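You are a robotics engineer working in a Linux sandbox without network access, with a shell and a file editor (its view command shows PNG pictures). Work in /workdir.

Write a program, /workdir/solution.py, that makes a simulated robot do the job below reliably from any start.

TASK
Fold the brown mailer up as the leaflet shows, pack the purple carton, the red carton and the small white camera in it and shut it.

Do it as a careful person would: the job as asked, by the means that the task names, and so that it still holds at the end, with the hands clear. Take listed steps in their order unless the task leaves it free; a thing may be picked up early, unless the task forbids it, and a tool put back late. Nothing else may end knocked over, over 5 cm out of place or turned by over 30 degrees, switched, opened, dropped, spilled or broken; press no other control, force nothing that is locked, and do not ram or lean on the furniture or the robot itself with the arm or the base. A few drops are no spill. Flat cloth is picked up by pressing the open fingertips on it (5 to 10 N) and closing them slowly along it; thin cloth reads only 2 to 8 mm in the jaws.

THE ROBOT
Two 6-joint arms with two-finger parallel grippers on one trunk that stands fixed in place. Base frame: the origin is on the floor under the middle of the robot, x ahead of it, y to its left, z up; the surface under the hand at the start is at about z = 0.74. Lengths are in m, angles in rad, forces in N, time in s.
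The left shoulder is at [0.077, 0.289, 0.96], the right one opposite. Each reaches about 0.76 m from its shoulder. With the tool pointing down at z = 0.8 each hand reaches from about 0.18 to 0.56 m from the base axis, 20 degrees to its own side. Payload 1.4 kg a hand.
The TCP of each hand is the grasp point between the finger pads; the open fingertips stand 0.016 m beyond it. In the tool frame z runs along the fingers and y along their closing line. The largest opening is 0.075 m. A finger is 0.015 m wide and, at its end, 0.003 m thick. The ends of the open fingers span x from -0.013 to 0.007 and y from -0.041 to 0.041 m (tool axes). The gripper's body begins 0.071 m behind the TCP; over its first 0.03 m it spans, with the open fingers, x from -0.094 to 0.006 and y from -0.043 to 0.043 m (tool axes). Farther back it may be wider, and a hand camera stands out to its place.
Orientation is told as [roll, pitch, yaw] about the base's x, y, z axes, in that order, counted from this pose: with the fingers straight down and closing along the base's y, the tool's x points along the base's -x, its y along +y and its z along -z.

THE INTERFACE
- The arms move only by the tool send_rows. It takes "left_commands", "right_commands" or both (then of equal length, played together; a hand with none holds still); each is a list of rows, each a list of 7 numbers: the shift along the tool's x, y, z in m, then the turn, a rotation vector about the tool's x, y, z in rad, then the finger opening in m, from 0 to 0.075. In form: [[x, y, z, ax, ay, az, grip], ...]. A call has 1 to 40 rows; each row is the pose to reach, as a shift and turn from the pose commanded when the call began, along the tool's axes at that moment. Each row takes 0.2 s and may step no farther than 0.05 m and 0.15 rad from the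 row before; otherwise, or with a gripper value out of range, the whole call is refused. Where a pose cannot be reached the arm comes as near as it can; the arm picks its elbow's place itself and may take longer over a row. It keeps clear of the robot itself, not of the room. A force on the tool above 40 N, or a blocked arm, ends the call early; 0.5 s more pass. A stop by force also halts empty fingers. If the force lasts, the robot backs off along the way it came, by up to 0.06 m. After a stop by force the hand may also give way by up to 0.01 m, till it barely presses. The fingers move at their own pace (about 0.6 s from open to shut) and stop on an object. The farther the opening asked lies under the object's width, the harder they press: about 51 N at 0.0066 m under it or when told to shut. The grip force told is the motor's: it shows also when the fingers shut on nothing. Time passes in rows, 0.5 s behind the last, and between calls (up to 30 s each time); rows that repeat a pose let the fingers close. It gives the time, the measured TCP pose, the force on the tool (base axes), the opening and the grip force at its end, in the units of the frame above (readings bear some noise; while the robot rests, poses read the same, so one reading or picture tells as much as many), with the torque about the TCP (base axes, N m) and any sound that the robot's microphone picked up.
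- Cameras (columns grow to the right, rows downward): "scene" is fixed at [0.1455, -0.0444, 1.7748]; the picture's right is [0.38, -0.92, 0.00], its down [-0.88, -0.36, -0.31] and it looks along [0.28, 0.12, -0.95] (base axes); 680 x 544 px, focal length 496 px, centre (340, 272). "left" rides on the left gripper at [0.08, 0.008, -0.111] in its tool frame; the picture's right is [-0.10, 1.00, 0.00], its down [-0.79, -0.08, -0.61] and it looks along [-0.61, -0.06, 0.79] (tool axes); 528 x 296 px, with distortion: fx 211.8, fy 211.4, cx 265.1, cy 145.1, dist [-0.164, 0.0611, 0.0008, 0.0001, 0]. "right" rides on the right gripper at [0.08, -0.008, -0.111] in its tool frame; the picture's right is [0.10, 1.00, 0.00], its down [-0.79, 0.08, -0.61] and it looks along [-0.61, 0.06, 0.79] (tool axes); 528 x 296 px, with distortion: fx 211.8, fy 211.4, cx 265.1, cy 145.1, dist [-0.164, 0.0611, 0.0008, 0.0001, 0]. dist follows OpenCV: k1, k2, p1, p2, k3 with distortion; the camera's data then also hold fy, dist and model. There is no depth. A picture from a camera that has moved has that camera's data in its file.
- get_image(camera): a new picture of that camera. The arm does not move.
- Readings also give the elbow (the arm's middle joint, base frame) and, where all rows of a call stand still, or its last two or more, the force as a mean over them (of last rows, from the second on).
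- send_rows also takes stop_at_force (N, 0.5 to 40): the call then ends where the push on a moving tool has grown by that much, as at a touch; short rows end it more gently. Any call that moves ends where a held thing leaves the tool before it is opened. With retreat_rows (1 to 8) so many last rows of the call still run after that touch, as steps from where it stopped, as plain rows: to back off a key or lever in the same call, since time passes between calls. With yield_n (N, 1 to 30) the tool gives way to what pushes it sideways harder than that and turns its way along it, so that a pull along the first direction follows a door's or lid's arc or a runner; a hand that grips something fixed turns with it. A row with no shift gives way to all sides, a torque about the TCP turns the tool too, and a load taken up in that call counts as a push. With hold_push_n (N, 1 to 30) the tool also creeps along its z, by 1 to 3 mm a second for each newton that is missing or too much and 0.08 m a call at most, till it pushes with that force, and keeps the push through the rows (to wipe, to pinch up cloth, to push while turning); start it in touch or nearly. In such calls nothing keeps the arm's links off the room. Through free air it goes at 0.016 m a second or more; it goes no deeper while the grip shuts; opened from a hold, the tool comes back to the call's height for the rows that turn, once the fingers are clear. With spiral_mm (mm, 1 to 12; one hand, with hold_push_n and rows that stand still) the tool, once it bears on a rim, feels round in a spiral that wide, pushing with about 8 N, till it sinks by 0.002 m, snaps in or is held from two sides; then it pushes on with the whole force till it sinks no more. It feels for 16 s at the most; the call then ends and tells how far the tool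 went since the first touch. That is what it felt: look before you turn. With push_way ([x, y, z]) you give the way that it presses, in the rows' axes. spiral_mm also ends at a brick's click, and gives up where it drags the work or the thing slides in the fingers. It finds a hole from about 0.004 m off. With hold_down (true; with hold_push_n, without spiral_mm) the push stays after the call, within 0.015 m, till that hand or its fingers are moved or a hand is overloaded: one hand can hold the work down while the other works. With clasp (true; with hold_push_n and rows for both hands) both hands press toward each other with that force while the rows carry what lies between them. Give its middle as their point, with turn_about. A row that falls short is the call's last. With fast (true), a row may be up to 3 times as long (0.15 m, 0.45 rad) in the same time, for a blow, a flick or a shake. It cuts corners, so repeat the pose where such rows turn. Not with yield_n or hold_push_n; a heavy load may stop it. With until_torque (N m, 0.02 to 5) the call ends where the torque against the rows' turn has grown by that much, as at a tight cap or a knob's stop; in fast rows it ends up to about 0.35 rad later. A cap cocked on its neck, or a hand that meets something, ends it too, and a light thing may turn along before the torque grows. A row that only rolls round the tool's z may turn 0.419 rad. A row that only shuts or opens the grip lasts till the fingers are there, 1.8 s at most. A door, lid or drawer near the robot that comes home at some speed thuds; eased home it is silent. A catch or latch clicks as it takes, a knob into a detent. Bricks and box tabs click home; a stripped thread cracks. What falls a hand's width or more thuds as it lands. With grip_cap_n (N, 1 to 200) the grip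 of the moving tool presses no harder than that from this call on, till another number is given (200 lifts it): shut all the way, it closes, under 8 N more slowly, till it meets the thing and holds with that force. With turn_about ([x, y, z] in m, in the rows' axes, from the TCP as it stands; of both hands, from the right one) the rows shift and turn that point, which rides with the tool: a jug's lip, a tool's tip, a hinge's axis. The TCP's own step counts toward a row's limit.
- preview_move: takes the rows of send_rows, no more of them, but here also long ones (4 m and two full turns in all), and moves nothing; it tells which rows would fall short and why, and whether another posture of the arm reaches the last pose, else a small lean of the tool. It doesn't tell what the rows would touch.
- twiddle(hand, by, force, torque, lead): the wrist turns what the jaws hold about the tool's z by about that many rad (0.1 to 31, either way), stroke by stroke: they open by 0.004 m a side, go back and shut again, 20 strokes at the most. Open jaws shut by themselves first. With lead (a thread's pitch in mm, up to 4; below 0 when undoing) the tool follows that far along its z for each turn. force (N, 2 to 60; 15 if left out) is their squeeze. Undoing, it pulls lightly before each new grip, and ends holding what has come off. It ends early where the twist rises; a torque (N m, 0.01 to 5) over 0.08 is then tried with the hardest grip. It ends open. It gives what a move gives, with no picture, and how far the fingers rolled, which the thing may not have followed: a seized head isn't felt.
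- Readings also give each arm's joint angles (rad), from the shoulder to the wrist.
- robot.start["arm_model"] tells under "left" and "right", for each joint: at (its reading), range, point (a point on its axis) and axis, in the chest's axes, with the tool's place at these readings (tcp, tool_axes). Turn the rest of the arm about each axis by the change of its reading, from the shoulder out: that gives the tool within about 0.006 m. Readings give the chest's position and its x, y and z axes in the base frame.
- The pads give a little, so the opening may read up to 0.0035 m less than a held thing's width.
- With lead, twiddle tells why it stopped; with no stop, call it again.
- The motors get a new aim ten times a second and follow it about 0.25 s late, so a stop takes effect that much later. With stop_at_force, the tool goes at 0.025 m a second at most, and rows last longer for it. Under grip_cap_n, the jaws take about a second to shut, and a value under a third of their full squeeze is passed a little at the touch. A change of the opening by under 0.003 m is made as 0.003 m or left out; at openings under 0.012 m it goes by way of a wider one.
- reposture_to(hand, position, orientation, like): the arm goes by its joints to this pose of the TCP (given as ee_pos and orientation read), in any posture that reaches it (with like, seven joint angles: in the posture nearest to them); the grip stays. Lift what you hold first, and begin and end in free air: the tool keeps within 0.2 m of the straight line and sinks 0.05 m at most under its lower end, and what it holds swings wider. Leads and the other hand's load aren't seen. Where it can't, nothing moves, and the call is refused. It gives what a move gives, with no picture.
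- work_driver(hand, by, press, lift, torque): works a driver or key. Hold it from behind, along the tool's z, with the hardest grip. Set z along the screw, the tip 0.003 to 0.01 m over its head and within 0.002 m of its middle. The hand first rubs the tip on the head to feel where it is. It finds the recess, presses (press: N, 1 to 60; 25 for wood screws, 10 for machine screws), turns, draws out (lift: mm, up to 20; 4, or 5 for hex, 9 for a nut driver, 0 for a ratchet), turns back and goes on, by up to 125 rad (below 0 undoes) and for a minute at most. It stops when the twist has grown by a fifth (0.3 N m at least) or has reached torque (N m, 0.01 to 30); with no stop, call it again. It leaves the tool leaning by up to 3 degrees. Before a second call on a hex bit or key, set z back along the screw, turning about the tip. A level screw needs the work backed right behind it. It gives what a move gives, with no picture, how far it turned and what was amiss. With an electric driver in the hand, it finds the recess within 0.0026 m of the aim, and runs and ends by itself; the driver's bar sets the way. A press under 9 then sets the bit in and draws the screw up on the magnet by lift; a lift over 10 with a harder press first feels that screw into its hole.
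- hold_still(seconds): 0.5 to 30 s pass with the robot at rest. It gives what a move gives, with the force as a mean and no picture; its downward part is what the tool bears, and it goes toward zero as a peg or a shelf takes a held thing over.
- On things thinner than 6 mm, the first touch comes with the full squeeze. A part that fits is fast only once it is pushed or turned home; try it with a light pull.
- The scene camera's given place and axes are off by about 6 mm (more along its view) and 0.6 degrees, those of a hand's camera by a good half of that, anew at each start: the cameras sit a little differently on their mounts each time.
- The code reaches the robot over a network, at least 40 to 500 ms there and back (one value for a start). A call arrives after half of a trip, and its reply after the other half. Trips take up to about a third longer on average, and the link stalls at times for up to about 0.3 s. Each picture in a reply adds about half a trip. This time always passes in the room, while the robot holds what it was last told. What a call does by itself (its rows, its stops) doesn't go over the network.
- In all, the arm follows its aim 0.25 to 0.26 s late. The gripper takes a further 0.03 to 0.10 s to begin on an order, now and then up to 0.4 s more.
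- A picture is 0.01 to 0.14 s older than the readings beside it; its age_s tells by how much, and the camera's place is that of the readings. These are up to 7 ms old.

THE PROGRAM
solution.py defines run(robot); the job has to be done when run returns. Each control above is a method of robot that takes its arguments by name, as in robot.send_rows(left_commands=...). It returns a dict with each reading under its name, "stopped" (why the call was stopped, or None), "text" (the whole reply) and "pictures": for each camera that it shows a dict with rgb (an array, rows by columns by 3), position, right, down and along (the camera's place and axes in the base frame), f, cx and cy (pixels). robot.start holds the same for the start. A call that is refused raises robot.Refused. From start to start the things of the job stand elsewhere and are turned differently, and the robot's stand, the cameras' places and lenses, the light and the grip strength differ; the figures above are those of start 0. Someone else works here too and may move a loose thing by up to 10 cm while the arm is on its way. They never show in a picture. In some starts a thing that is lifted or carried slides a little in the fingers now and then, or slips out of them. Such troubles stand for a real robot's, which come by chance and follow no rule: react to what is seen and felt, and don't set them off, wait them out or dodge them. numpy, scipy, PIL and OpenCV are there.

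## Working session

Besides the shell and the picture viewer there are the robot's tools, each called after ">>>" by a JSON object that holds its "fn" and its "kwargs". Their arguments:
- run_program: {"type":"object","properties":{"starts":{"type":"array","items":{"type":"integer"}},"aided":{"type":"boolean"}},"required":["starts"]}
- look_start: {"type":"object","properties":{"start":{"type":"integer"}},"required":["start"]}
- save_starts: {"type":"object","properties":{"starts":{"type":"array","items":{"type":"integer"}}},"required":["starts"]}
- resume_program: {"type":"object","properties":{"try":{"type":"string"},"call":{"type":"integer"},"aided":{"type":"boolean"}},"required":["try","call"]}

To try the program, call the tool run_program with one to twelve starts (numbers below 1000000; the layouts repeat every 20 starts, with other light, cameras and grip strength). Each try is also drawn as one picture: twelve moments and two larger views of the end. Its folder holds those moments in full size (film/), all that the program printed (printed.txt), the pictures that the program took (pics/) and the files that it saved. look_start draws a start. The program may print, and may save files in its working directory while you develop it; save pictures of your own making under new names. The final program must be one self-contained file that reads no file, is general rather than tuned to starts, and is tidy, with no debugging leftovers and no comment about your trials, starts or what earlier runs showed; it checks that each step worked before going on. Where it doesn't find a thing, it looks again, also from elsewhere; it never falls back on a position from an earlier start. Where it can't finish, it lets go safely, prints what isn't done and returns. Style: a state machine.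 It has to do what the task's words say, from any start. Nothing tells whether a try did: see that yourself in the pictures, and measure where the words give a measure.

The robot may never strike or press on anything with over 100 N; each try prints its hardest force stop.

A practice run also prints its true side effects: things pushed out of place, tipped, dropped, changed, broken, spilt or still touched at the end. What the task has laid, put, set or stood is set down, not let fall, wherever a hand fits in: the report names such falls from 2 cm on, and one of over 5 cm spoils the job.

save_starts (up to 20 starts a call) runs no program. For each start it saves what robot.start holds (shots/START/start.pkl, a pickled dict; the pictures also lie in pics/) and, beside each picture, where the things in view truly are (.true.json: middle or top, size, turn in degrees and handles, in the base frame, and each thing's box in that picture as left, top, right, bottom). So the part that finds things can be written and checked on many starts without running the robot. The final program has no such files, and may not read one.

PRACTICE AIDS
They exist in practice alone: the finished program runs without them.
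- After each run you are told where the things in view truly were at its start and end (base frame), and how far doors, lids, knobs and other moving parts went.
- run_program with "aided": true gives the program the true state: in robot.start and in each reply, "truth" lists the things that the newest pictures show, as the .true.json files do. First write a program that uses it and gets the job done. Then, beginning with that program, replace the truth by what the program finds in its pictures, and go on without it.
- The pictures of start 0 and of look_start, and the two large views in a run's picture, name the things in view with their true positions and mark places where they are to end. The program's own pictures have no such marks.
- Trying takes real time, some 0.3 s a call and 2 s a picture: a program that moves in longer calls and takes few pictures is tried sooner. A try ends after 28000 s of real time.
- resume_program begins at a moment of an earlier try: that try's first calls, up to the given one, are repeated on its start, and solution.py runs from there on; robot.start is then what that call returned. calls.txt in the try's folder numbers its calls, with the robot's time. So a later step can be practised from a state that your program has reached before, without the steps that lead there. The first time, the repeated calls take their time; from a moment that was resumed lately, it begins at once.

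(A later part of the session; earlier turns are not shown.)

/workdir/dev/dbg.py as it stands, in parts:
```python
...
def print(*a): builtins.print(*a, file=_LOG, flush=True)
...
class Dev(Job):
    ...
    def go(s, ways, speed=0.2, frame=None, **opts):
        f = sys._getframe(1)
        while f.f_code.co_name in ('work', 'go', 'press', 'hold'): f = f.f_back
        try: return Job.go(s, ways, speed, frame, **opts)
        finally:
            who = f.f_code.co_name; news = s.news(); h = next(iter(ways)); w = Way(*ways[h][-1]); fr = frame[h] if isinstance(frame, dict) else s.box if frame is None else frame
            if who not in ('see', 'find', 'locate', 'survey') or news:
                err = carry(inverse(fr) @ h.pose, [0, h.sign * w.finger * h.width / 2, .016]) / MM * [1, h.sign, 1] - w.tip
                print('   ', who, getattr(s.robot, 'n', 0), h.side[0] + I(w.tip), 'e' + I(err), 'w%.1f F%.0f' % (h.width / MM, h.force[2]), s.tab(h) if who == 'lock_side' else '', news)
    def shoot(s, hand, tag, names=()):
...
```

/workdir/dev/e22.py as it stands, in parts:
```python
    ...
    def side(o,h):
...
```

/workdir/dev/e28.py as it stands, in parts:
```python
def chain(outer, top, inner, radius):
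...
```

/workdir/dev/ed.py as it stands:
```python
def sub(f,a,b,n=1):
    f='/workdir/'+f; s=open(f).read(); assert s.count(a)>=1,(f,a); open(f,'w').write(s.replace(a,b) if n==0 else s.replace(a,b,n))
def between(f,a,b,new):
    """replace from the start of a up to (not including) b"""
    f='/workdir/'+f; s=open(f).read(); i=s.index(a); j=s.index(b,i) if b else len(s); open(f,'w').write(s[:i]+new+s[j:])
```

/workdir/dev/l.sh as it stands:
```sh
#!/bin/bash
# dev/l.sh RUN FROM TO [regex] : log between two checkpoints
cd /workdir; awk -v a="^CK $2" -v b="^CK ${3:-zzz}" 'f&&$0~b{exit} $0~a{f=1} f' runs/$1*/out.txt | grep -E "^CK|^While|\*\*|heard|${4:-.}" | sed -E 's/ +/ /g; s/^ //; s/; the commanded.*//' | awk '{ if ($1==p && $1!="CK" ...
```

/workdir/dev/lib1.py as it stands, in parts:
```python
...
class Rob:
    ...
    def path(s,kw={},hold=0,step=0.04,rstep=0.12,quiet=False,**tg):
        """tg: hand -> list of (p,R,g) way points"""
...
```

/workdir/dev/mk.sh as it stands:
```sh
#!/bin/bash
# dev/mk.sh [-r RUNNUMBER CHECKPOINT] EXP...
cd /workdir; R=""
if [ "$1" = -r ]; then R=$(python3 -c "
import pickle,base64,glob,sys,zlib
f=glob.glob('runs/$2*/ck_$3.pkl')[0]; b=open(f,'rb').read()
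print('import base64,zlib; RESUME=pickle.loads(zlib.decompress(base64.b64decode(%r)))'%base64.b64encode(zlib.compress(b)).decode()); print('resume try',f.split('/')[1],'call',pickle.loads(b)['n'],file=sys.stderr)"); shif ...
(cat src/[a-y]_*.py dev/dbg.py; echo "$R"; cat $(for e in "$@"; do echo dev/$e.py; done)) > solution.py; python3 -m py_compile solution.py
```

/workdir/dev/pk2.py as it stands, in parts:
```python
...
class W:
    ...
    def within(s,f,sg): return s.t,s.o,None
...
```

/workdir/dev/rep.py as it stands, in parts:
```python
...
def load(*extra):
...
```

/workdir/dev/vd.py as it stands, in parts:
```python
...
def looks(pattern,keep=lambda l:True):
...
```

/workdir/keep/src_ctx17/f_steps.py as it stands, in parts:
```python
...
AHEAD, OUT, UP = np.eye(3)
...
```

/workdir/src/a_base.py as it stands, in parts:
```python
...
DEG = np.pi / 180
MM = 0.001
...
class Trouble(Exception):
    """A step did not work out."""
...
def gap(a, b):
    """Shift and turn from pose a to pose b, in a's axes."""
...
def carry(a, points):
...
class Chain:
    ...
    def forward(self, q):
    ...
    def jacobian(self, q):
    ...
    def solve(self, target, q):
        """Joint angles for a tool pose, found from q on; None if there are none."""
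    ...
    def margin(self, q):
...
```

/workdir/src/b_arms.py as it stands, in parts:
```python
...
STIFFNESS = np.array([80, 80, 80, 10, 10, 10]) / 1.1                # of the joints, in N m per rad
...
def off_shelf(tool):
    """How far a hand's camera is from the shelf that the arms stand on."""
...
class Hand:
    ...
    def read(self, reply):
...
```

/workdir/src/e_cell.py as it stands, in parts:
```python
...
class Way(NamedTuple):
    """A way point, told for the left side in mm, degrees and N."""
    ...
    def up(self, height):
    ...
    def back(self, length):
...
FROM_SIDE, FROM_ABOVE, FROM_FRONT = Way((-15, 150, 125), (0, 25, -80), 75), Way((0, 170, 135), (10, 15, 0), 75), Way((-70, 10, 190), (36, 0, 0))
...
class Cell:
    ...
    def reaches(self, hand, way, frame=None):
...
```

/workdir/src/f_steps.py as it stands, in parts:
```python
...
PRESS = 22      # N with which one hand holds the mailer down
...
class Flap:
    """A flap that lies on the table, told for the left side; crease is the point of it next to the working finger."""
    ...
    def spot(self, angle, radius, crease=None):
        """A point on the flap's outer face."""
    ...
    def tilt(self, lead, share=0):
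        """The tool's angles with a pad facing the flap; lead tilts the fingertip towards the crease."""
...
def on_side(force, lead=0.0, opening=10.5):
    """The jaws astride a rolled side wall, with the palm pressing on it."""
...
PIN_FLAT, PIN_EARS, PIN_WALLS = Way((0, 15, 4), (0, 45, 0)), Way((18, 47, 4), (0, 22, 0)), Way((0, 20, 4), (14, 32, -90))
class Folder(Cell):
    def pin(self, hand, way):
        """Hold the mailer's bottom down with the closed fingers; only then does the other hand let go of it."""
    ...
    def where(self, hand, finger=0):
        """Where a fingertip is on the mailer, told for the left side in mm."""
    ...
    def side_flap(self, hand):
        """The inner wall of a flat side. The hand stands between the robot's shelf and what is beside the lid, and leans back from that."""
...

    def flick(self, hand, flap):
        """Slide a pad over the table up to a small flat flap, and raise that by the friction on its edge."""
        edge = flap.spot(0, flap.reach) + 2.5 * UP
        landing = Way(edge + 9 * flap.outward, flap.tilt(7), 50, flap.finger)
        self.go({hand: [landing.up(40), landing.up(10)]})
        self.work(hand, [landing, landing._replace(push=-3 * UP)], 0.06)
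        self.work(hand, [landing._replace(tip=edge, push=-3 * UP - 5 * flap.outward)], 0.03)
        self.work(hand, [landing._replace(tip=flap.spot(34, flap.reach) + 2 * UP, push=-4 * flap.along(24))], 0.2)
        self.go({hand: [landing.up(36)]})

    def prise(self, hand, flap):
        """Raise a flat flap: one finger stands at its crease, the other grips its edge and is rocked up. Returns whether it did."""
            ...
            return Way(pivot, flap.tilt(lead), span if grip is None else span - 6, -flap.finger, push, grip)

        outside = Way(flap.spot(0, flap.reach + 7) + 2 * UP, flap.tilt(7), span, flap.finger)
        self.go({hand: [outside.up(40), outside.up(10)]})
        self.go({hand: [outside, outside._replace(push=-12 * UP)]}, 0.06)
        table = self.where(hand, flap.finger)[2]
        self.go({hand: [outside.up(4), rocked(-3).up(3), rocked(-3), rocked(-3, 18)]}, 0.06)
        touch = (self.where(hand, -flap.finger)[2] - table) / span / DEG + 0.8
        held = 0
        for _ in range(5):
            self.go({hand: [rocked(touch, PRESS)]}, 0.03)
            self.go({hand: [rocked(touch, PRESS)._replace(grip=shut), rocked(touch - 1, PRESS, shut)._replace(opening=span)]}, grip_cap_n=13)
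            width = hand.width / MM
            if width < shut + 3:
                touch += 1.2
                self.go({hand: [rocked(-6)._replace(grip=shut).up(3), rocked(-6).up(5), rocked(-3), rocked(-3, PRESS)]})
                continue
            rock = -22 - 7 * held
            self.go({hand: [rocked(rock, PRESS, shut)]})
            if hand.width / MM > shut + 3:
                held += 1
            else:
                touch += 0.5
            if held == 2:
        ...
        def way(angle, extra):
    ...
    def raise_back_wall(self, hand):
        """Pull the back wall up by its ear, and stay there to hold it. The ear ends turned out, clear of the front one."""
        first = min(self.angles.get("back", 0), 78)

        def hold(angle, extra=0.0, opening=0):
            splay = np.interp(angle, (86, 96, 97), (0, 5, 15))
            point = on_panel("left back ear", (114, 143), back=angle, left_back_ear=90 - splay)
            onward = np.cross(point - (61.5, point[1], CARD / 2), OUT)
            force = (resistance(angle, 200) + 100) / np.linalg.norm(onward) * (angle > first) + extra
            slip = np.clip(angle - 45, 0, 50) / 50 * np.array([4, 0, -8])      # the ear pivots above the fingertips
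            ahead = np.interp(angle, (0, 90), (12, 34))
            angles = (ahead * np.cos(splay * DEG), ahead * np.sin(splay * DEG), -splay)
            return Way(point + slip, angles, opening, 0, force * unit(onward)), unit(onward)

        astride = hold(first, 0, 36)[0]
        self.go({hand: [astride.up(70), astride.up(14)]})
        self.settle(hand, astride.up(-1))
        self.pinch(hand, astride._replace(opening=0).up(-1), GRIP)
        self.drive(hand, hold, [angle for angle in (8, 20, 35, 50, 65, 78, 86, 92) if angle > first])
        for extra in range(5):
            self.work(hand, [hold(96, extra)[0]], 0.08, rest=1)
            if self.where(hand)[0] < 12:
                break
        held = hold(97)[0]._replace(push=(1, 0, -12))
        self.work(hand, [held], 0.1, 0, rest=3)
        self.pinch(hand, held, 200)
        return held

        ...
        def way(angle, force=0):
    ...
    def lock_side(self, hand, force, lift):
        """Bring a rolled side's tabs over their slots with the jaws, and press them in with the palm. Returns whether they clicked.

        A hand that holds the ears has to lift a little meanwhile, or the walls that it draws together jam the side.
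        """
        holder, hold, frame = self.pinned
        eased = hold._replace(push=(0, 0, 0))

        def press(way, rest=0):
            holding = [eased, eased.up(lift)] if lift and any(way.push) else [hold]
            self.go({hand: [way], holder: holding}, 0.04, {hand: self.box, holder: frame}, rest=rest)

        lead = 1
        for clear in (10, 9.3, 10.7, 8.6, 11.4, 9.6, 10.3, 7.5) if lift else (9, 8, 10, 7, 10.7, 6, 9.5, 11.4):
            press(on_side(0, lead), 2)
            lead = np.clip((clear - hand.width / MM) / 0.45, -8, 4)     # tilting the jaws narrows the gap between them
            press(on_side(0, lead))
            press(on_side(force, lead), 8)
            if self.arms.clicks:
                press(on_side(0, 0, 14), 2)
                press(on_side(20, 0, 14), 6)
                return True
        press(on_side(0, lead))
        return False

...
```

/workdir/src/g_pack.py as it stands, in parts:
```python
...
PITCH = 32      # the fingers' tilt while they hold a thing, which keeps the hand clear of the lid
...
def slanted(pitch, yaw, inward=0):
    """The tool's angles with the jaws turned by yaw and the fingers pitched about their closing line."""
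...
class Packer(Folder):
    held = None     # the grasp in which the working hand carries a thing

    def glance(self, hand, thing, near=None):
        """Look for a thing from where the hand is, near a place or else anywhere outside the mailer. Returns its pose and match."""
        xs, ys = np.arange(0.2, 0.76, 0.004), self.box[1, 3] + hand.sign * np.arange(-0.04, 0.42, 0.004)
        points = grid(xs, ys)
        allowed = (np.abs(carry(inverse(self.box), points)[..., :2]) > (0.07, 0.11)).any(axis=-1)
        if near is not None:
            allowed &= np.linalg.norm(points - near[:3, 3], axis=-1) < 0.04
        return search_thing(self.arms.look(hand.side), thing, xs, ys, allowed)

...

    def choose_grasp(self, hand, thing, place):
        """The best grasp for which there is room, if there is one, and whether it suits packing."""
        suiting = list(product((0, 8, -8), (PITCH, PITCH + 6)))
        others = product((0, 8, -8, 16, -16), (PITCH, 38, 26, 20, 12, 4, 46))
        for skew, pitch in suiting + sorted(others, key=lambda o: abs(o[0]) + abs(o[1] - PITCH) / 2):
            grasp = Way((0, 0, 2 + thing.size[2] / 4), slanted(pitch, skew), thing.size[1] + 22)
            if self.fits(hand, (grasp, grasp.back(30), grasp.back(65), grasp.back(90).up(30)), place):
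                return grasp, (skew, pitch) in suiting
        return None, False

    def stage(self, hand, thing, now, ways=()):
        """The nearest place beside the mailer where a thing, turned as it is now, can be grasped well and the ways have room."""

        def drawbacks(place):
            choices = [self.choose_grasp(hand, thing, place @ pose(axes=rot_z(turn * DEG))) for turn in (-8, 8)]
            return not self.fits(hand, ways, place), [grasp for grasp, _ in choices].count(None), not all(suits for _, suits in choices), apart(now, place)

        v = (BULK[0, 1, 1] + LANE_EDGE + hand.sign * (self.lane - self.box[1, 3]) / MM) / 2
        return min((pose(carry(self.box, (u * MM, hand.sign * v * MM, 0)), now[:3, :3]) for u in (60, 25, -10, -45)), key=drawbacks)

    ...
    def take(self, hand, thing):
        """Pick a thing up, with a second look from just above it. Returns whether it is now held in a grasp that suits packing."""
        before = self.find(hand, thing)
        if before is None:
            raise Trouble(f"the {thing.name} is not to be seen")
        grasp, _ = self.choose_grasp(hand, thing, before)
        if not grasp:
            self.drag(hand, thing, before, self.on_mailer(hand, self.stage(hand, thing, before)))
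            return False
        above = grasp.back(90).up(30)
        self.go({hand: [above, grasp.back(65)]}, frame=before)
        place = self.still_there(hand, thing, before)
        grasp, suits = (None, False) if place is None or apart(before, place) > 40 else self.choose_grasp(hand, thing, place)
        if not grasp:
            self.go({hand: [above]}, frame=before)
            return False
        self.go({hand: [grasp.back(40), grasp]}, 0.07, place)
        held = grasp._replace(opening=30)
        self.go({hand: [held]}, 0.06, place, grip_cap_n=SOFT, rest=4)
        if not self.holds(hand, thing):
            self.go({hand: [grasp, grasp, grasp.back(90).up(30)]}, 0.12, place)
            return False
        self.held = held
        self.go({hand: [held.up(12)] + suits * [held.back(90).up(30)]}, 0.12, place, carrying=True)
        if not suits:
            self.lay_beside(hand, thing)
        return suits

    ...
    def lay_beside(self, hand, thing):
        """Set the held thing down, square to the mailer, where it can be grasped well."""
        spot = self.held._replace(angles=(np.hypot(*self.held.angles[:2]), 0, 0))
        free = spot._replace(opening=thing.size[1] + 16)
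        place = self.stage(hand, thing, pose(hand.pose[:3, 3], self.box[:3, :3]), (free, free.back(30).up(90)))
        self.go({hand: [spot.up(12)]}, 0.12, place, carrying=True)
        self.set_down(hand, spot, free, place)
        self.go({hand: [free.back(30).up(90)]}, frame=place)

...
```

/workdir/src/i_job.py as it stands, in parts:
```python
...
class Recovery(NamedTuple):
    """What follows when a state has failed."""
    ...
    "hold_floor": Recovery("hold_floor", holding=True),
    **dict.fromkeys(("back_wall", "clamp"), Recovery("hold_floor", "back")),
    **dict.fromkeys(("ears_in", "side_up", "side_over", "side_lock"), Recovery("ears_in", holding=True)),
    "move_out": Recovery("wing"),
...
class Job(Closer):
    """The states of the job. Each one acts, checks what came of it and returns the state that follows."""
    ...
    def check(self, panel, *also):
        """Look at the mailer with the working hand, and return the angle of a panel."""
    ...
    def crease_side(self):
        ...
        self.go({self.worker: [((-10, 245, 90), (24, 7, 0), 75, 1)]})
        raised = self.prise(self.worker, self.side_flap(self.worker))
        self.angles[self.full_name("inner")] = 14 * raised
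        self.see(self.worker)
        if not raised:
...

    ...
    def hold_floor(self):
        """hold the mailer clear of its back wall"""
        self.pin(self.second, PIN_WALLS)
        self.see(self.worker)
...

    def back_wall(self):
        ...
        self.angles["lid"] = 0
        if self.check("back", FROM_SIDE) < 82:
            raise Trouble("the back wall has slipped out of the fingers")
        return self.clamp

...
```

```bash
cd /workdir && dev/l.sh 094_start30 pick_r1 pick_l1-1 'drag|glance' 1200; python3 - <<'E'
import pickle
_,L=pickle.load(open('/workdir/runs/094_start30/looks.pkl','rb'))
print([(i,l['n'],l['cam']) for i,l in enumerate(L) if 397<l['n']<412])
E
```

```text
CK pick_r1 397 t=640|glance sma q80 [133 294] e[2 2 1]|drag 401 l[113 270 64] e[0 1 1] w0.0 F2|glance sma q86 [139 300] e[9 6 -2]|sma q86 [139 300] e[9 6 -2]|drag 404 l[133 294 29] e[5 -1 4] w0.0 F9|405 l[133 198 29] e[-25 -12 -23] w0.0 F1|406 l[60 198 29] e[-32 7 -24] w0.0 F1|407 l[60 198 29] e[-8 3 -6] w0.0 F-1|408 l[44 198 114] e[-0 0 -4] w0.0 F-2
pick_l1 408 t=655|glance sma q79 [133 293] e[2 2 -0]|drag 412 l[113 270 64] e[3 1 -1] w0.0 F2|glance sma q85 [137 299] e[7 6 -2]|sma q86 [137 300] e[7 6 -3]|drag 415 l[133 293 29] e[5 -0 4] w0.0 F8|416 l[133 198 29] e[-28 -10 -24] w0.0 F1|417 l[60 198 29] e[-36 5 -24] w0.0 F1|418 l[60 198 29] e[-11 1 -7] w0.0 F-1|419 l[44 198 114] e[-3 1 -6] w0.0 F-2
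[(65, 400, 'left'), (66, 402, 'left'), (67, 403, 'left'), (68, 411, 'left')]
```

```bash
cd /workdir && python3 dev/lk.py 1.0 2 094_start30:65,66
```

```text
(no output)
```

View /workdir/tmp/a.png

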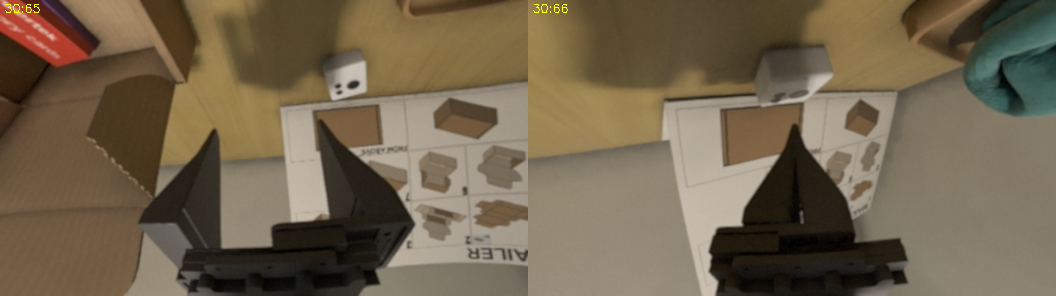

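```bash
cd /workdir && dev/l.sh 094_start29 hold_floor_l recover_l . 1500; echo; dev/l.sh 094_start29 back_wall_r-1 recover_l-1 . 1200; echo; dev/l.sh 094_start29 back_wall_r-2 recover_r . 2000; grep belief runs/094_start2[69]/out.txt
```

```text
CK hold_floor_l 185 t=315|pin 186 l[0 20 14] e[-1 -0 0] w21.1 F2|187 l[0 20 4] e[-0 -2 6] w0.2 F1|188 l[0 20 4] e[-8 3 -5] w0.0 F25|unpin 189 r[-10 110 122] e[2 -0 1] w0.0 F0 rBE=99|see m2 [-0 0 0] # 
back_wall_r 191 t=327|back_wall 192 r[95 110 110] e[0 -1 0] w50.5 F-0|raise_back_wall 193 r[114 100 59] e[-1 -2 -1] w35.5 F0|pinch 195 r[114 100 44] e[-1 -1 -5] w17.7 F1|196 r[114 100 44] e[-2 1 -5] w2.5 F0 rBE=90|drive 197 r[96 100 60] e[2 2 -12] w2.5 F-6 back=10|198 r[62 100 69] e[1 9 -11] w2.7 F-5 back=30 box+[-7 -5 -1 -5 0]|199 r[33 100 56] e[7 7 3] w2.7 F2 back=50|200 r[20 102 45] e[11 5 12] w2.7 F10 rBE=87 back=56|raise_back_wall 201 r[17 103 41] e[14 5 16] w2.9 F11 rBE=85|202 r[17 103 41] e[14 6 15] w2.9 F11|203 r[17 103 41] e[14 5 15] w2.9 F11|204 r[17 103 41] e[13 5 14] w2.9 F12|205 r[17 103 41] e[11 5 13] w2.9 F12|206 r[18 111 40] e[16 4 15] w5.3 F15 rBE=78|pinch 207 r[18 111 40] e[16 4 15] w4.0 F18|208 r[18 111 40] e[16 3 15] w3.8 F16|back_wall 209 r[18 111 40] e[16 3 15] w3.6 F16|unpin 210 l[-10 110 122] e[1 -0 1] w0.2 F-2 rBE=83 box+[-14 -7 1 10 0]|see 213 l[-15 150 125] e[-1 -1 1] w74.9 F0 box+[-3 -2 0 3 0]|back:56/57 m47 [-1 1 -1] #|While trying to stand the back wall up: the back wall has slipped out of the fingers.

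CK back_wall_r-1 234 t=549|back_wall 235 r[95 110 110] e[-0 -0 -1] w36.5 F-1|raise_back_wall 236 r[100 100 72] e[1 -0 -3] w36.5 F1|pinch 241 r[100 100 57] e[3 0 4] w24.5 F-1|242 r[100 100 57] e[6 -1 5] w2.1 F0 rBE=90|drive 243 r[80 100 67] e[5 -2 4] w2.3 F-1 back=36|244 r[46 100 64] e[2 -1 5] w2.3 F4 back=67|245 r[25 100 50] e[1 -1 10] w2.9 F12 back=84|246 r[20 102 45] e[-3 -2 10] w2.9 F11 back=92 lid=-4|raise_back_wall 247 r[17 103 41] e[-0 -4 13] w3.0 F12|248 r[17 103 41] e[-0 -3 13] w3.0 F14 rBE=88 rW=-2|249 r[17 103 41] e[-1 -4 12] w2.9 F13|250 r[17 103 41] e[-1 -5 12] w2.9 F16|251 r[17 103 41] e[-4 -4 10] w2.9 F15|252 r[18 111 40] e[2 -1 7] w2.7 F16 rBE=74 rW=-4|pinch 253 r[18 111 40] e[2 -1 7] w2.1 F16|back_wall 254 r[18 111 40] e[2 -1 7] w2.1 F16|unpin 255 l[-10 110 122] e[-28 -21 -22] w11.0 F-13 rFE=90 front=74 rBE=48 rW=-1 box+[-56 74 55 9 24]|see 256 l[-55 150 135] e[-0 1 -2] w74.5 F-1 front=68 rBE=65 back=62 box+[28 -35 -56 -5 -25]|260 l[-55 150 135] e[-1 2 -0] w74.5 F0 back=64|back:62/64 m56 [1 1 -0] #|While trying to stand the back wall up: the back wall has slipped out of the fingers.

CK back_wall_r-2 274 t=643|back_wall 275 r[95 110 110] e[-5 1 -1] w36.5 F-0 lid=-1|raise_back_wall 276 r[73 100 82] e[-1 -0 2] w36.5 F1|pinch 280 r[73 100 67] e[-1 -1 -0] w24.5 F-2 rBE=81|281 r[73 100 67] e[-0 0 -0] w2.3 F-0 rBE=90|drive 282 r[46 100 64] e[-13 -0 -4] w2.9 F2 back=74|283 r[25 100 50] e[-7 -0 0] w2.9 F4 back=90|284 r[20 102 45] e[-5 -0 3] w2.7 F6 rBE=86 back=92|raise_back_wall 285 r[17 103 41] e[-4 -2 5] w2.9 F7|286 r[17 103 41] e[-4 -3 5] w2.9 F9|287 r[17 103 41] e[-4 -2 4] w2.9 F10|288 r[17 103 41] e[-5 -3 4] w2.9 F10|289 r[17 103 41] e[-7 -3 3] w2.9 F10|290 r[18 111 40] e[-1 0 5] w2.7 F13 rBE=74 rW=-3|pinch 291 r[18 111 40] e[-1 1 5] w2.1 F15|back_wall 292 r[18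 111 40] e[-1 1 5] w2.1 F14|unpin 293 l[-10 110 122] e[0 -1 1] w0.0 F-2|see 294 l[-55 150 135] e[-1 -0 -1] w74.7 F-1 lid=-3|back:89/92 m5 [-0 -0 -1] #
clamp_l 298 t=682|clamp_ears 299 l[-5 93 38] e[-2 -1 -0] w54.5 F1|pinch 302 l[-5 93 26] e[1 -0 -1] w20.7 F-0|303 l[-5 93 26] e[1 -3 -1] w2.7 F0 lFE=98 lBE=96|clamp_ears 304 l[-1 93 19] e[-1 -2 4] w2.7 F11|305 l[3 94 12] e[-4 -2 9] w2.7 F20 front=70|306 l[4 94 9] e[-5 -1 11] w2.7 F24|pinch 307 l[4 94 9] e[-4 -1 11] w2.7 F23|clamp 308 l[2 96 9] e[-3 -4 11] w2.9 F22 front=72|leave_ear 309 r[24 108 54] e[-6 3 -3] w16.0 F-1 rFE=92 rBE=76 rW=-6|310 r[10 98 105] e[-4 -0 -1] w29.6 F-2 rBE=85 rW=-1 box+[5 0 1 1 0]|see 315 r[0 170 135] e[1 1 -1] w75.0 F-0 front=74|While trying to set the front wall upright and hold both walls by their ears: the mailer cannot be made out.
runs/094_start26/out.txt:  belief [-9 -5 -1] bench [407 -81 -10]
runs/094_start29/out.txt:  belief [0 -5 -1] bench [402 -32 0]
```

```bash
cd /workdir && dev/l.sh 094_start29 recover_l back_wall_r-1 . 1100; echo; for s in 23 24 26 30; do dev/l.sh 094_start$s back_wall_[lr] clamp 'drive|pinch' 330; echo; done; dev/l.sh 094_start26 clamp_l recover_r . 900; sed -n '/^class Folder/,/def side_flap/p' src/f_steps.py
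```

```text
CK recover_l 215 t=398|see 220 l[-55 150 135] e[-1 1 0] w74.9 F2 front=78 back=26 box+[2 1 27 0 26]|see+1 back:-3/26 m4 [-5 -1 -1] # 
hold_floor_l-1 226 t=476|pin 227 l[0 20 14] e[-4 2 -2] w18.2 F2 back=23 box+[50 -19 -27 -4 -26]|228 l[0 20 4] e[0 -1 7] w3.0 F8 box+[12 1 1 3 1]|229 l[0 20 4] e[-5 8 -4] w2.7 F28 front=76|see+1 m72 [-1 -1 -0] # 

CK back_wall_l 220 t=386|pinch 226 l[114 100 44] e[3 1 2] w11.6 F-1 lBE=93|227 l[114 100 44] e[3 0 2] w2.4 F-0 lBE=89|drive 228 l[96 100 60] e[8 -1 -4] w2.6 F-5 back=11|229 l[62 100 69] e[-1 1 -2] w2.6 F-1 back=41|230 l[33 100 56] e[1 2 5] w2.6 F6 back=63|231 l[20 102 45] e[-18 2 -4] w2.6 F7 back=92 lBE=86|pinch 234 l[18 111 40]
CK back_wall_l 198 t=329|pinch 202 l[114 100 44] e[-2 -2 -4] w2.5 F1 lBE=90|drive 203 l[96 100 60] e[3 -1 -10] w2.5 F-6 back=11|204 l[62 100 69] e[-0 6 -8] w2.5 F-4 back=34 box+[-6 3 0 4 0] purcar+[7 0 0 -3 0]|205 l[33 100 56] e[6 6 3] w2.5 F0 back=53|206 l[20 102 45] e[8 4 12] w2.8 F9 back=62 lBE=87|pinch 213 l[18 111 40] e[-16
CK back_wall_r 201 t=314|pinch 206 r[114 100 44] e[0 1 -2] w23.8 F0|207 r[114 100 44] e[1 1 -1] w6.5 F-0 rBE=88|208 r[114 100 44] e[1 -1 -1] w2.5 F0|drive 209 r[96 100 60] e[4 -2 -6] w2.7 F-5 rBE=90 back=13|210 r[62 100 69] e[2 1 -4] w2.9 F-1 back=40|211 r[33 100 56] e[-2 1 2] w2.9 F8 back=66|212 r[20 102 45] e[-13 2 -2] w3.0 F7
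CK back_wall_l 175 t=279|pinch 181 l[114 100 44] e[2 -1 2] w2.7 F-1 lBE=89|drive 182 l[96 100 60] e[6 -1 -4] w2.7 F-3 back=12|183 l[62 100 69] e[-1 0 -0] w2.7 F-0 back=44|184 l[33 100 56] e[-6 0 4] w2.7 F6 back=71|185 l[20 102 45] e[-14 1 -1] w2.7 F9 lBE=86 back=92|pinch 188 l[18 111 40] e[-9 4 1] w2.0 F18 

CK clamp_l 222 t=348|clamp_ears 223 l[-5 93 38] e[-2 0 -4] w44.7 F0|pinch 227 l[-5 93 26] e[-1 0 2] w19.6 F0|228 l[-5 93 26] e[0 -3 2] w2.9 F-0 lFE=99|clamp_ears 229 l[-1 93 19] e[-1 -2 5] w3.4 F8 front=81 rW=-1|230 l[3 94 12] e[2 -1 -1] w3.4 F10 whicam+[3 1 0 2 0]|231 l[4 94 9] e[7 -0 -3] w3.4 F11 rBE=71 box+[4 0 -1 -3 0] whicam+[6 1 0 7 0]|pinch 232 l[4 94 9] e[7 -0 -3] w2.4 F12|clamp 233 l[2 96 9] e[6 -4 -5] w2.5 F12|leave_ear 234 r[24 108 54] e[-20 8 -13] w16.1 F-3 rBE=84 box+[2 -1 3 1 1]|235 r[10 98 105] e[-1 -1 -1] w30.0 F-2 louter=2 rBE=98|see 240 r[-55 150 135] e[-0 0 0] w74.7 F0 lBE=96 lFE=97|front:80/80 back:90/92 m10 [0 1 1] #|While trying to set the front wall upright and hold both walls by their ears: the front and back walls do not stay upright.
class Folder(Cell):
    def pin(self, hand, way):
        """Hold the mailer's bottom down with the closed fingers; only then does the other hand let go of it."""
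        before = self.pinned
        if before and before.hand is hand:
            return
        self.go({hand: [Way((way.tip[0], way.tip[1] + 50, 118), (10, 20, 0.6 * way.angles[2])), way.up(56), way.up(10)]})
        self.go({hand: [way]}, 0.06)
        self.hold(hand, way._replace(push=-PRESS * UP))
        if before:
            self.unpin(before)

    def hold(self, hand, way):
        """Make a hand the one that holds the mailer."""
        self.pinned, self.worker = Pin(hand, way, self.box), self.other(hand)
        self.go({hand: [way]}, 0.06)

    def unpin(self, pinned):
        """Lift the closed fingers off the mailer's bottom."""
        hand, hold, frame = pinned
        eased = hold._replace(push=(0, 0, 0))
        self.go({hand: [eased, eased.up(25), eased.up(70), Way((-10, 110, 122), (12, 17, 0.6 * hold.angles[2]))]}, frame=frame)

    def work(self, hand, points, speed, brace=0.55, rigid=False, **options):
        """Move one hand while the other, which holds the mailer, pushes back; with a rigid grip it also turns back."""
        holder, hold, frame = self.pinned
        counter = []
        for point in (Way(*point) for point in points):
            push = brace * np.multiply(point.push, (-1, 1, 0))
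            twist = rigid * np.cross(np.multiply(point.tip, (1, -1, 1)) - hold.tip, push) * UP
            counter.append(hold._replace(push=hold.push + push, twist=hold.twist + twist))
        self.go({hand: points, holder: counter}, speed, {hand: self.box, holder: frame}, **options)

    def where(self, hand, finger=0):
        """Where a fingertip is on the mailer, told for the left side in mm."""
        return carry(inverse(self.box) @ hand.pose, [0, hand.sign * finger * hand.width / 2, 0.016]) / MM * [1, hand.sign, 1]

    def towing(self):
        """Where both hands' fingertips stand to draw the mailer over the table."""
        return Way((np.clip(440 - self.box[0, 3] / MM, -30, 45), 138, 4), (0, 20, 0))

    def slide(self, target):
        """Draw the flat mailer over the table to a pose."""
        touch = self.towing()._replace(push=-10 * UP)
        self.go({hand: [self.towing().up(12)] for hand in self.both})
        self.go({hand: [self.towing(), touch] for hand in self.both}, 0.06)

        def fingertips():
            return np.array([carry(hand.pose, [0, 0, 0.016]) for hand in self.both])

        held = carry(inverse(self.box), fingertips())
        for _ in range(3):
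            misses = carry(target, held) - fingertips()
            if np.linalg.norm(misses[:, :2], axis=1).max() < 0.004:
                break
            drags = [4.6 * miss / max(np.linalg.norm(miss), 0.008) @ target[:3, :3] * (1, hand.sign, 0)
                     for hand, miss in zip(self.both, misses)]
            for frame in (self.box, target):
                self.go({hand: [touch._replace(push=touch.push + drag)] for hand, drag in zip(self.both, drags)}, 0.08, frame)
            (left, right), (from_left, from_right) = fingertips(), held
            yaw = np.arctan2(*(left - right)[1::-1]) - np.arctan2(*(from_left - from_right)[1::-1])
            self.box = on_table(*((left + right) / 2 - rot_z(yaw) @ held.mean(axis=0))[:2], yaw)
        eased = [Way(self.where(hand), touch.angles) for hand in self.both]
        self.go({hand: [way._replace(push=touch.push), way, way.up(60)] for hand, way in zip(self.both, eased)}, 0.12)

    def side_flap(self, hand):
```

```bash
cd /workdir && for d in runs/094_start2[3469] runs/094_start30 runs/092_start2[157]; do echo -n "${d: -2}: "; awk '/^CK/{s=$2} /^    /{for(i=1;i<=NF;i++) if($i~/^[lr]T=/){split($i,a,"="); if(a[2]>76&&s!~/side_(up|over)/) printf "%s@%s/%s ",$i,s,$1}}' $d/out.txt; echo; done | sed 's/side_lock_/L/g; s/lock_side/ls/g' | cut -c1-420; dev/l.sh 094_start24 side_lock_l ears_in_l lock_side 1000
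```

```text
23: lT=92@Ll/ls rT=77@Lr/ls rT=80@Lr/ls rT=82@Lr/ls rT=89@Lr/ls lT=90@Lr/let_go lT=88@centre_l/leave_wall 
24: lT=81@Ll/ls lT=83@Ll/ls lT=85@Ll/side_lock rT=78@Lr/ls rT=80@Lr/ls rT=88@Lr/ls rT=90@Lr/side_lock rT=88@wing_l/leave_wall lT=82@centre_l/leave_wall 
26: rT=85@Lr/ls rT=92@Lr/ls lT=93@Ll/ls lT=83@Ll/ls lT=81@Ll/ls lT=88@Ll/ls lT=90@Ll/let_go rT=90@wing_l/pinch rT=88@centre_l/bring rT=86@centre_l/leave_wall 
29: rT=78@Lr/ls rT=92@Lr/ls rT=94@Lr/let_go lT=92@Ll/ls lT=80@Ll/ls lT=78@Ll/ls lT=80@Ll/ls lT=82@Ll/ls lT=87@Ll/ls lT=89@Ll/let_go rT=92@Ll/let_go rT=90@centre_l/leave_wall 
30: lT=85@Ll/ls lT=88@Ll/ls lT=91@Ll/ls rT=78@Lr/ls rT=83@Lr/ls rT=86@Lr/ls rT=89@Lr/ls rT=91@Lr/let_go lT=89@wing_r/leave_wall 
21: lT=92@Ll/ls rT=92@Lr/ls rT=80@Lr/ls rT=88@Lr/ls rT=90@Lr/let_go rT=88@wing_l/leave_wall lT=90@wing_r/pinch lT=88@centre_l/pinch 
25: rT=82@Lr/ls rT=84@Lr/ls rT=86@Lr/side_lock lT=84@Ll/ls lT=78@Ll/ls lT=80@Ll/ls lT=84@Ll/ls lT=88@Ll/ls lT=90@Ll/let_go rT=84@wing_l/see 
27: rT=92@Lr/ls lT=80@Ll/ls lT=85@Ll/ls lT=89@Ll/side_lock rT=90@wing_l/leave_wall 
CK side_lock_l 262 t=437|lock_side 263 l[30 100 22] e[-5 1 -1] w10.6 F6 T68.2 v95.1 linner=110|264 l[30 100 22] e[-4 -0 -1] w10.9 F3 T68.3 v96.0|heard click, click|lock_side 265 l[30 100 22] e[-8 3 -6] w10.9 F24 T81.3 v97.0 lT=81 linner=99|266 l[30 100 22] e[-3 1 -2] w13.7 F-2 T81.6 v95.7|267 l[30 100 22] e[-7 2 -5] w13.7 F16 T83.3 v95.8 lT=83 linner=96
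ears_in_r 271 t=455
ears_in_r-1 279 t=472
side_up_r 284 t=482
side_over_r 294 t=497
side_lock_r 303 t=512|** STOP 304 stopped in row 3 (right hand): the held thing left the tool|lock_side 307 r[30 100 22] e[-8 -6 3] w10.6 F4 T69.3 v95.5 rinner=110 rT=69|308 r[30 100 22] e[-6 -5 2] w11.5 F4 T68.7 v95.5|309 r[30 100 22] e[-10 -3 -5] w11.8 F26 T68.8 v95.7|310 r[30 100 22] e[-6 -5 -0] w11.8 F6 T68.6 v95.7|311 r[30 100 22] e[-7 -4 0] w13.7 F4 T75.2 v97.0 rinner=105 rT=75 box+[3 2 0 1 0]|312 r[30 100 22] e[-11 -3 -7] w14.3 F27 T77.9 v96.9 rinner=102 rT=78|313 r[30 100 22] e[-7 -5 -1] w14.3 F5 T78.3 v97.0|314 r[30 100 22] e[-7 -5 -1] w14.3 F5 
```

```bash
cd /workdir && python3 - <<'E'
import sys; sys.path.insert(0,'dev')
from ed import *
f='src/f_steps.py'
sub(f,'''        held = 0
        for _ in range(5):''','''        held, squeeze = 0, 13
        for _ in range(5):''')
sub(f,'._replace(opening=span)]}, grip_cap_n=13)','._replace(opening=span)]}, grip_cap_n=squeeze)')
sub(f,'''                touch += 1.2
''','''                if (self.where(hand, -flap.finger) - pivot) @ flap.outward > 9:     # the standing finger has slid
                    touch, squeeze = touch - 0.5, max(squeeze - 2, 9)
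                else:                                                               # the other has passed over the edge
                    touch += 1.2
''')
sub(f,'''                press(on_side(20, 0, 14), 6)''','''                press(on_side(26, 0, 14), 10)''')
sub(f,'''        self.hold(hand, way._replace(push=-PRESS * UP))
        if before:''','''        self.hold(hand, way._replace(push=-force * UP))
        if before:''')
sub(f,'def pin(self, hand, way):','def pin(self, hand, way, force=PRESS):')
sub(f,'''        """Lift the closed fingers off the mailer's bottom."""
        hand, hold, frame = pinned
        eased = hold._replace(push=(0, 0, 0))
''','''        """Lift the fingers off the mailer's bottom, or off the ear that they hold."""
        hand, hold, frame = pinned
        eased = hold._replace(push=(0, 0, 0), opening=20 * (hand.width > MM))
''')
sub(f,'''                break
        held = hold(97)''','''                break
        if self.where(hand)[0] > 22 or hand.width < MM:
            raise Trouble("the back wall has not come up")
        held = hold(97)''')
f='src/i_job.py'
sub(f,'self.pin(self.second, PIN_WALLS)','self.pin(self.second, PIN_WALLS, PRESS + 5)')
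sub(f,'''    **dict.fromkeys(("back_wall", "clamp"), Recovery("hold_floor", "back")),
''','''    "back_wall": Recovery("hold_floor", "back", True),
    "clamp": Recovery("hold_floor", "back"),
''')
sub(f,'''        if self.check("back", FROM_SIDE) < 82:
''','''        if self.check("back", FROM_SIDE) < 82:
            self.pinned = None
''')
f='src/g_pack.py'
between(f,'    def choose_grasp','    def stage','''    def choose_grasp(self, hand, thing, place, anyhow=False):
        """The best grasp for which there is room, if there is one, or anyhow the least crowded; and whether it suits packing."""
        suiting = list(product((0, 8, -8), (PITCH, PITCH + 6)))
        others = product((0, 8, -8, 16, -16), (PITCH, 38, 26, 20, 12, 4, 46))
        options = []
        for skew, pitch in suiting + sorted(others, key=lambda o: abs(o[0]) + abs(o[1] - PITCH) / 2):
            grasp = Way((0, 0, 2 + thing.size[2] / 4), slanted(pitch, skew), thing.size[1] + 22)
            ways = (grasp, grasp.back(30), grasp.back(65), grasp.back(90).up(30))
            options.append((self.crowding(hand, ways, place), ways, (skew, pitch) in suiting))
        for crowding, ways, suits in sorted(options, key=lambda option: option[0]):
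            if (anyhow or not crowding) and all(self.reaches(hand, way, place) for way in ways):
                return ways[0], suits
        return None, False

''')
sub(f,'''        grasp, _ = self.choose_grasp(hand, thing, before)
        if not grasp:
''','''        stuck = self.dragged is not None and np.linalg.norm(gap(self.dragged, before)[:2]) < 0.015
        grasp, _ = self.choose_grasp(hand, thing, before, stuck)
        if not grasp:
            self.dragged = before
''')
sub(f,'else self.choose_grasp(hand, thing, place)','else self.choose_grasp(hand, thing, place, stuck)')
sub(f,'''    held = None     # the grasp in which the working hand carries a thing
''','''    held = None         # the grasp in which the working hand carries a thing
    dragged = None      # where a thing lay before it was last dragged
''')
sub(f,'[held.up(12)] + suits * [held.back(90).up(30)]','[held.up(12), held.back(90).up(30) if suits else held.up(35)]')
sub(f,'[spot.up(12)]}, 0.12, place','[spot.up(35), spot.up(10)]}, 0.12, place')
E
OMP_NUM_THREADS=1 timeout 570 python3 dev/pk2.py 40; dev/mk.sh -r 094_start32 crease_side_r go e39; cat dev/e39.py
```

```text
ok 40 Counter({1: 17, 0: 15, 2: 8})
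3 lane-0.04 sma u18 v148 y-40 D-45 L m-3lay_beside36 c10take10
21 lane0.09 red u289 v202 y-16 D60 L m-2drag79 c9take10
30 lane-0.01 red u166 v285 y-19 D60 m-11drag79 c-22drag83
STOP='front_ear'resume try 094_start32 call 54
```

>>> {"fn": "resume_program", "kwargs": {"try": "094_start32", "call": 54, "aided": true}}

```text
start 32: the program ran to its end; ended at 636 s after 229 calls; force stops 0; side effects: none; picture: runs/095_start32/film.png
truly, at the start (base frame, m): brown mailer middle [0.276, 0.034, 0.741], turned -101.0 degrees; purple carton middle [0.47, -0.195, 0.748], turned -90.0 degrees; brown mailer inside top [0.28, 0.034, 0.743], turned -101.0 degrees; red carton middle [0.577, -0.168, 0.748], turned -112.0 degrees; small white camera middle [0.454, 0.241, 0.754], turned -90.0 degrees; brown mailer left back ear middle [0.394, 0.141, 0.741], turned to 0.0 degrees (shut 90.0, open 0.0); brown mailer left outer wall middle [0.303, 0.171, 0.741], turned to 0.0 degrees (shut 90.0, open 0.0); brown mailer left wall top middle [0.31, 0.209, 0.741], turned to 0.0 degrees (shut 90.0, open 0.0); brown mailer left inner wall middle [0.317, 0.246, 0.741], turned to 0.0 degrees (shut 90.0, open 0.0); folded red t-shirt middle [0.303, -0.358, 0.771], turned -89.0 degrees; travel bottle middle [0.445, -0.386, 0.782], turned -90.0 degrees; brown mailer left lid wing middle [0.488, 0.113, 0.741], turned to 0.0 degrees (shut 90.0, open 0.0); brown mailer back wall middle [0.371, 0.016, 0.741], turned to -0.0 degrees (shut 90.0, open 0.0); folded yellow t-shirt middle [0.301, -0.355, 0.75], turned -91.0 degrees; travel bottle middle [0.503, -0.386, 0.782], turned -65.0 degrees; travel bottle middle [0.445, -0.328, 0.782], turned -65.0 degrees
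truly, at the end (base frame, m): brown mailer middle [0.398, 0.024, 0.742], turned -103.0 degrees; purple carton middle [0.47, -0.195, 0.748], turned -90.0 degrees; brown mailer inside top [0.402, 0.023, 0.743], turned -103.0 degrees; red carton middle [0.618, -0.191, 0.748], turned -123.0 degrees; small white camera middle [0.534, 0.227, 0.754], turned -100.0 degrees; brown mailer left outer wall middle [0.429, 0.159, 0.742], turned to 0.0 degrees (shut 90.0, open 0.0); brown mailer left wall top middle [0.437, 0.197, 0.742], turned to 0.1 degrees (shut 90.0, open 0.0); brown mailer left inner wall middle [0.446, 0.234, 0.742], turned to 0.1 degrees (shut 90.0, open 0.0); brown mailer left front ear middle [0.333, 0.169, 0.742], turned to 0.0 degrees (shut 90.0, open 0.0); brown mailer left back ear middle [0.52, 0.127, 0.742], turned to 0.0 degrees (shut 90.0, open 0.0); brown mailer right front ear middle [0.277, -0.08, 0.742], turned to 0.0 degrees (shut 90.0, open 0.0); brown mailer right wall top middle [0.359, -0.15, 0.742], turned to 0.3 degrees (shut 90.0, open 0.0); brown mailer right outer wall middle [0.367, -0.112, 0.742], turned to -0.0 degrees (shut 90.0, open 0.0); brown mailer right inner wall middle [0.35, -0.187, 0.742], turned to 0.2 degrees (shut 90.0, open 0.0); brown mailer front wall middle [0.304, 0.045, 0.742], turned to 0.0 degrees (shut 90.0, open 0.0); brown mailer back wall middle [0.493, 0.002, 0.742], turned to -0.0 degrees (shut 90.0, open 0.0)
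truly, parts that move: brown mailer left back ear turns from 90 (shut) to 0 (open) degrees: 0 at the start, 0 to 0 on the way, 0 at the end; brown mailer left outer wall turns from 90 (shut) to 0 (open) degrees: 0 at the start, 0 to 0 on the way, 0 at the end; brown mailer left wall top turns from 90 (shut) to 0 (open) degrees: 0 at the start, 0 to 0.2 on the way, 0.1 at the end; brown mailer left inner wall turns from 90 (shut) to 0 (open) degrees: 0 at the start, 0 to 0.1 on the way, 0.1 at the end; brown mailer left lid wing turns from 90 (shut) to 0 (open) degrees: 0 at the start, 0 to 0 on the way, 0 at the end; brown mailer back wall turns from 90 (shut) to 0 (open) degrees: -0 at the start, -0 to -0 on the way, -0 at the end; brown mailer right back ear turns from 90 (shut) to 0 (open) degrees: 0 at the start, 0 to 0 on the way, 0 at the end; brown mailer right outer wall turns from 90 (shut) to 0 (open) degrees: 0 at the start, 0 to 0 on the way, -0 at the end
END crease_side
```

```bash
cd /workdir; dev/l.sh 095 crease_side_r crease_side_r-1 'prise' 1300; echo; sed -n '57,61p' runs/095_start32/calls.txt | cut -c1-420; ls runs/095_start32/film | head -3
```

```text
CK crease_side_r 55 t=62|prise 57 r[25 257 12] e[1 1 2] w75.0 F1|58 r[25 257 2] e[-5 2 -1] w74.8 F18|59 r[25 182 4] e[-5 1 -2] w74.8 F20|60 r[25 182 4] e[-5 3 -2] w75.0 F16|61 r[25 182 4] e[-6 15 -2] w50.4 F24|62 r[25 182 4] e[-4 -1 -1] w75.0 F16|63 r[25 182 4] e[-4 -1 -2] w75.0 F13|64 r[25 182 4] e[-6 15 -2] w49.2 F25|65 r[25 182 4] e[-5 -1 -2] w74.6 F14|66 r[25 182 4] e[-6 -0 -2] w74.8 F14|67 r[25 182 4] e[-6 -2 -2] w70.6 F23|68 r[25 182 4] e[-2 -6 0] w52.0 F25|69 r[25 184 7] e[-1 -0 1] w75.0 F-0|70 r[25 184 4] e[-4 0 -2] w74.8 F20|71 r[25 184 4] e[-4 2 -2] w75.0 F14|72 r[25 184 4] e[-6 13 -2] w50.0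 F24|73 r[25 184 4] e[-2 1 -2] w75.0 F16|74 r[25 184 4] e[-1 2 -2] w75.0 F12|75 r[25 184 4] e[-3 7 -2] w51.2 F20|76 r[25 184 4] e[-6 -1 -2] w74.8 F17|77 r[25 184 49] e[0 0 0] w75.0 F-1

57 64.3 s send_rows
58 65.8 s send_rows
59 68.8 s send_rows
60 70.0 s send_rows
61 73.9 s send_rows
00_0s.png
01_23s.png
02_46s.png
```

```bash
cd /workdir && cat > dev/ld.py <<'E'
import sys,glob,pickle
exec(''.join(open(f).read() for f in sorted(glob.glob('src/*.py'))))
np.set_printoptions(precision=3,suppress=True,linewidth=170)
def load(run,name):
    st=pickle.load(open(glob.glob(f'runs/{run}*/ck_{name}.pkl')[0],'rb'))
    class R: start=st['start']; Refused=Exception
    J=Job(R); J.__dict__.update(st['cell'])
    for h in J.both: h.__dict__.update(st[h.side])
    J.worker=J.arms.hands[st['who']['worker']]
    return J
E
cat > tmp/t.py <<'E'
exec(open('dev/ld.py').read())
for run,name in (('094_start32','crease_side_r'),('094_start26','crease_side_r'),('094_start29','crease_side_r'),('094_start30','crease_side_l')):
    J=load(run,name); h=J.worker; flap=J.side_flap(h); pivot=flap.spot(0,flap.reach+7-75)+4.1*UP
    for lead,press,lat in ((-3,18,0),(1.6,22,0),(.6,22,.23)):
        t,o,w=Way(pivot,flap.tilt(lead),75,-flap.finger,-press*(UP+lat*flap.outward)).within(J.box,h.sign)
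        q=h.chain.solve(t,h.aim); give=h.chain.jacobian(q)[1].T@w/STIFFNESS
        print(run[-2:],'x%.3f'%t[0,3],'shelf',[round(off_shelf(h.chain.forward(q-h.offset+s*give))*1000) for s in (0,.5,.75,1)],'give',give,'margin%.2f'%h.chain.margin(q-h.offset+give))
    print('   offs',h.offset/DEG,'q',q)
E
python3 tmp/t.py
```

```text
32 x0.362 shelf [45, 23, 12, 2] give [ 0.     0.08   0.054  0.132  0.002 -0.026] margin0.68
32 x0.362 shelf [45, 15, 0, 0] give [ 0.     0.098  0.067  0.19   0.036 -0.04 ] margin0.61
32 x0.362 shelf [45, 22, 11, 1] give [ 0.019  0.089  0.049  0.103 -0.056 -0.014] margin0.64
   offs [-2.689 -0.008  0.129  2.724 -0.632  4.394] q [0.355 0.396 2.371 0.02  1.8   0.575]
26 x0.365 shelf [54, 30, 18, 7] give [ 0.     0.074  0.052  0.135  0.036 -0.026] margin0.57
26 x0.365 shelf [54, 24, 9, 0] give [ 0.     0.09   0.062  0.17   0.081 -0.04 ] margin0.54
26 x0.365 shelf [54, 27, 14, 1] give [ 0.021  0.088  0.057  0.145 -0.027 -0.014] margin0.55
   offs [-0.477 -0.284  0.486  2.107 -0.326 -3.354] q [ 0.015  0.352  2.456 -0.082  1.63   0.158]
29 x0.380 shelf [63, 39, 27, 16] give [ 0.     0.079  0.053  0.135  0.038 -0.026] margin0.63
29 x0.381 shelf [63, 34, 20, 6] give [ 0.     0.096  0.064  0.168  0.083 -0.04 ] margin0.61
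29 x0.381 shelf [63, 35, 21, 8] give [ 0.023  0.093  0.06   0.147 -0.025 -0.014] margin0.62
   offs [-1.087 -0.082 -0.319  1.546 -0.19   1.141] q [ 0.152  0.401  2.373 -0.049  1.622  0.14 ]
30 x0.378 shelf [67, 43, 31, 20] give [ 0.     0.079  0.053  0.135  0.036 -0.026] margin0.64
30 x0.379 shelf [67, 38, 24, 10] give [ 0.     0.096  0.064  0.17   0.081 -0.04 ] margin0.62
30 x0.379 shelf [67, 39, 26, 13] give [ 0.023  0.093  0.059  0.145 -0.027 -0.014] margin0.62
   offs [-0.47  -0.231  0.33   2.608  2.716  0.164] q [ 0.175  0.399  2.377 -0.049  1.633  0.165]
```

```bash
cd /workdir && python3 - <<'E'
import sys; sys.path.insert(0,'dev')
from ed import *
f='src/f_steps.py'
between(f,'    def side_flap','    def flick','''    def side_flap(self, hand, shift=0):
        """The inner wall of a flat side. The hand stands between the robot's shelf and what is beside the lid, and leans back from that."""
        x = carry(self.box, (0, 0.255 * hand.sign, 0))[0] / MM
        return Flap((max(min(366 - x, 25) + shift, -10), 181.5), OUT, 68.5, 116, (24, 24))

''')
sub('src/i_job.py','raised = self.prise(self.worker, self.side_flap(self.worker))','raised = self.prise(self.worker, self.side_flap(self.worker, 12))      # pressing needs room behind the hand')
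E
dev/mk.sh go
```

```text
(no output)
```

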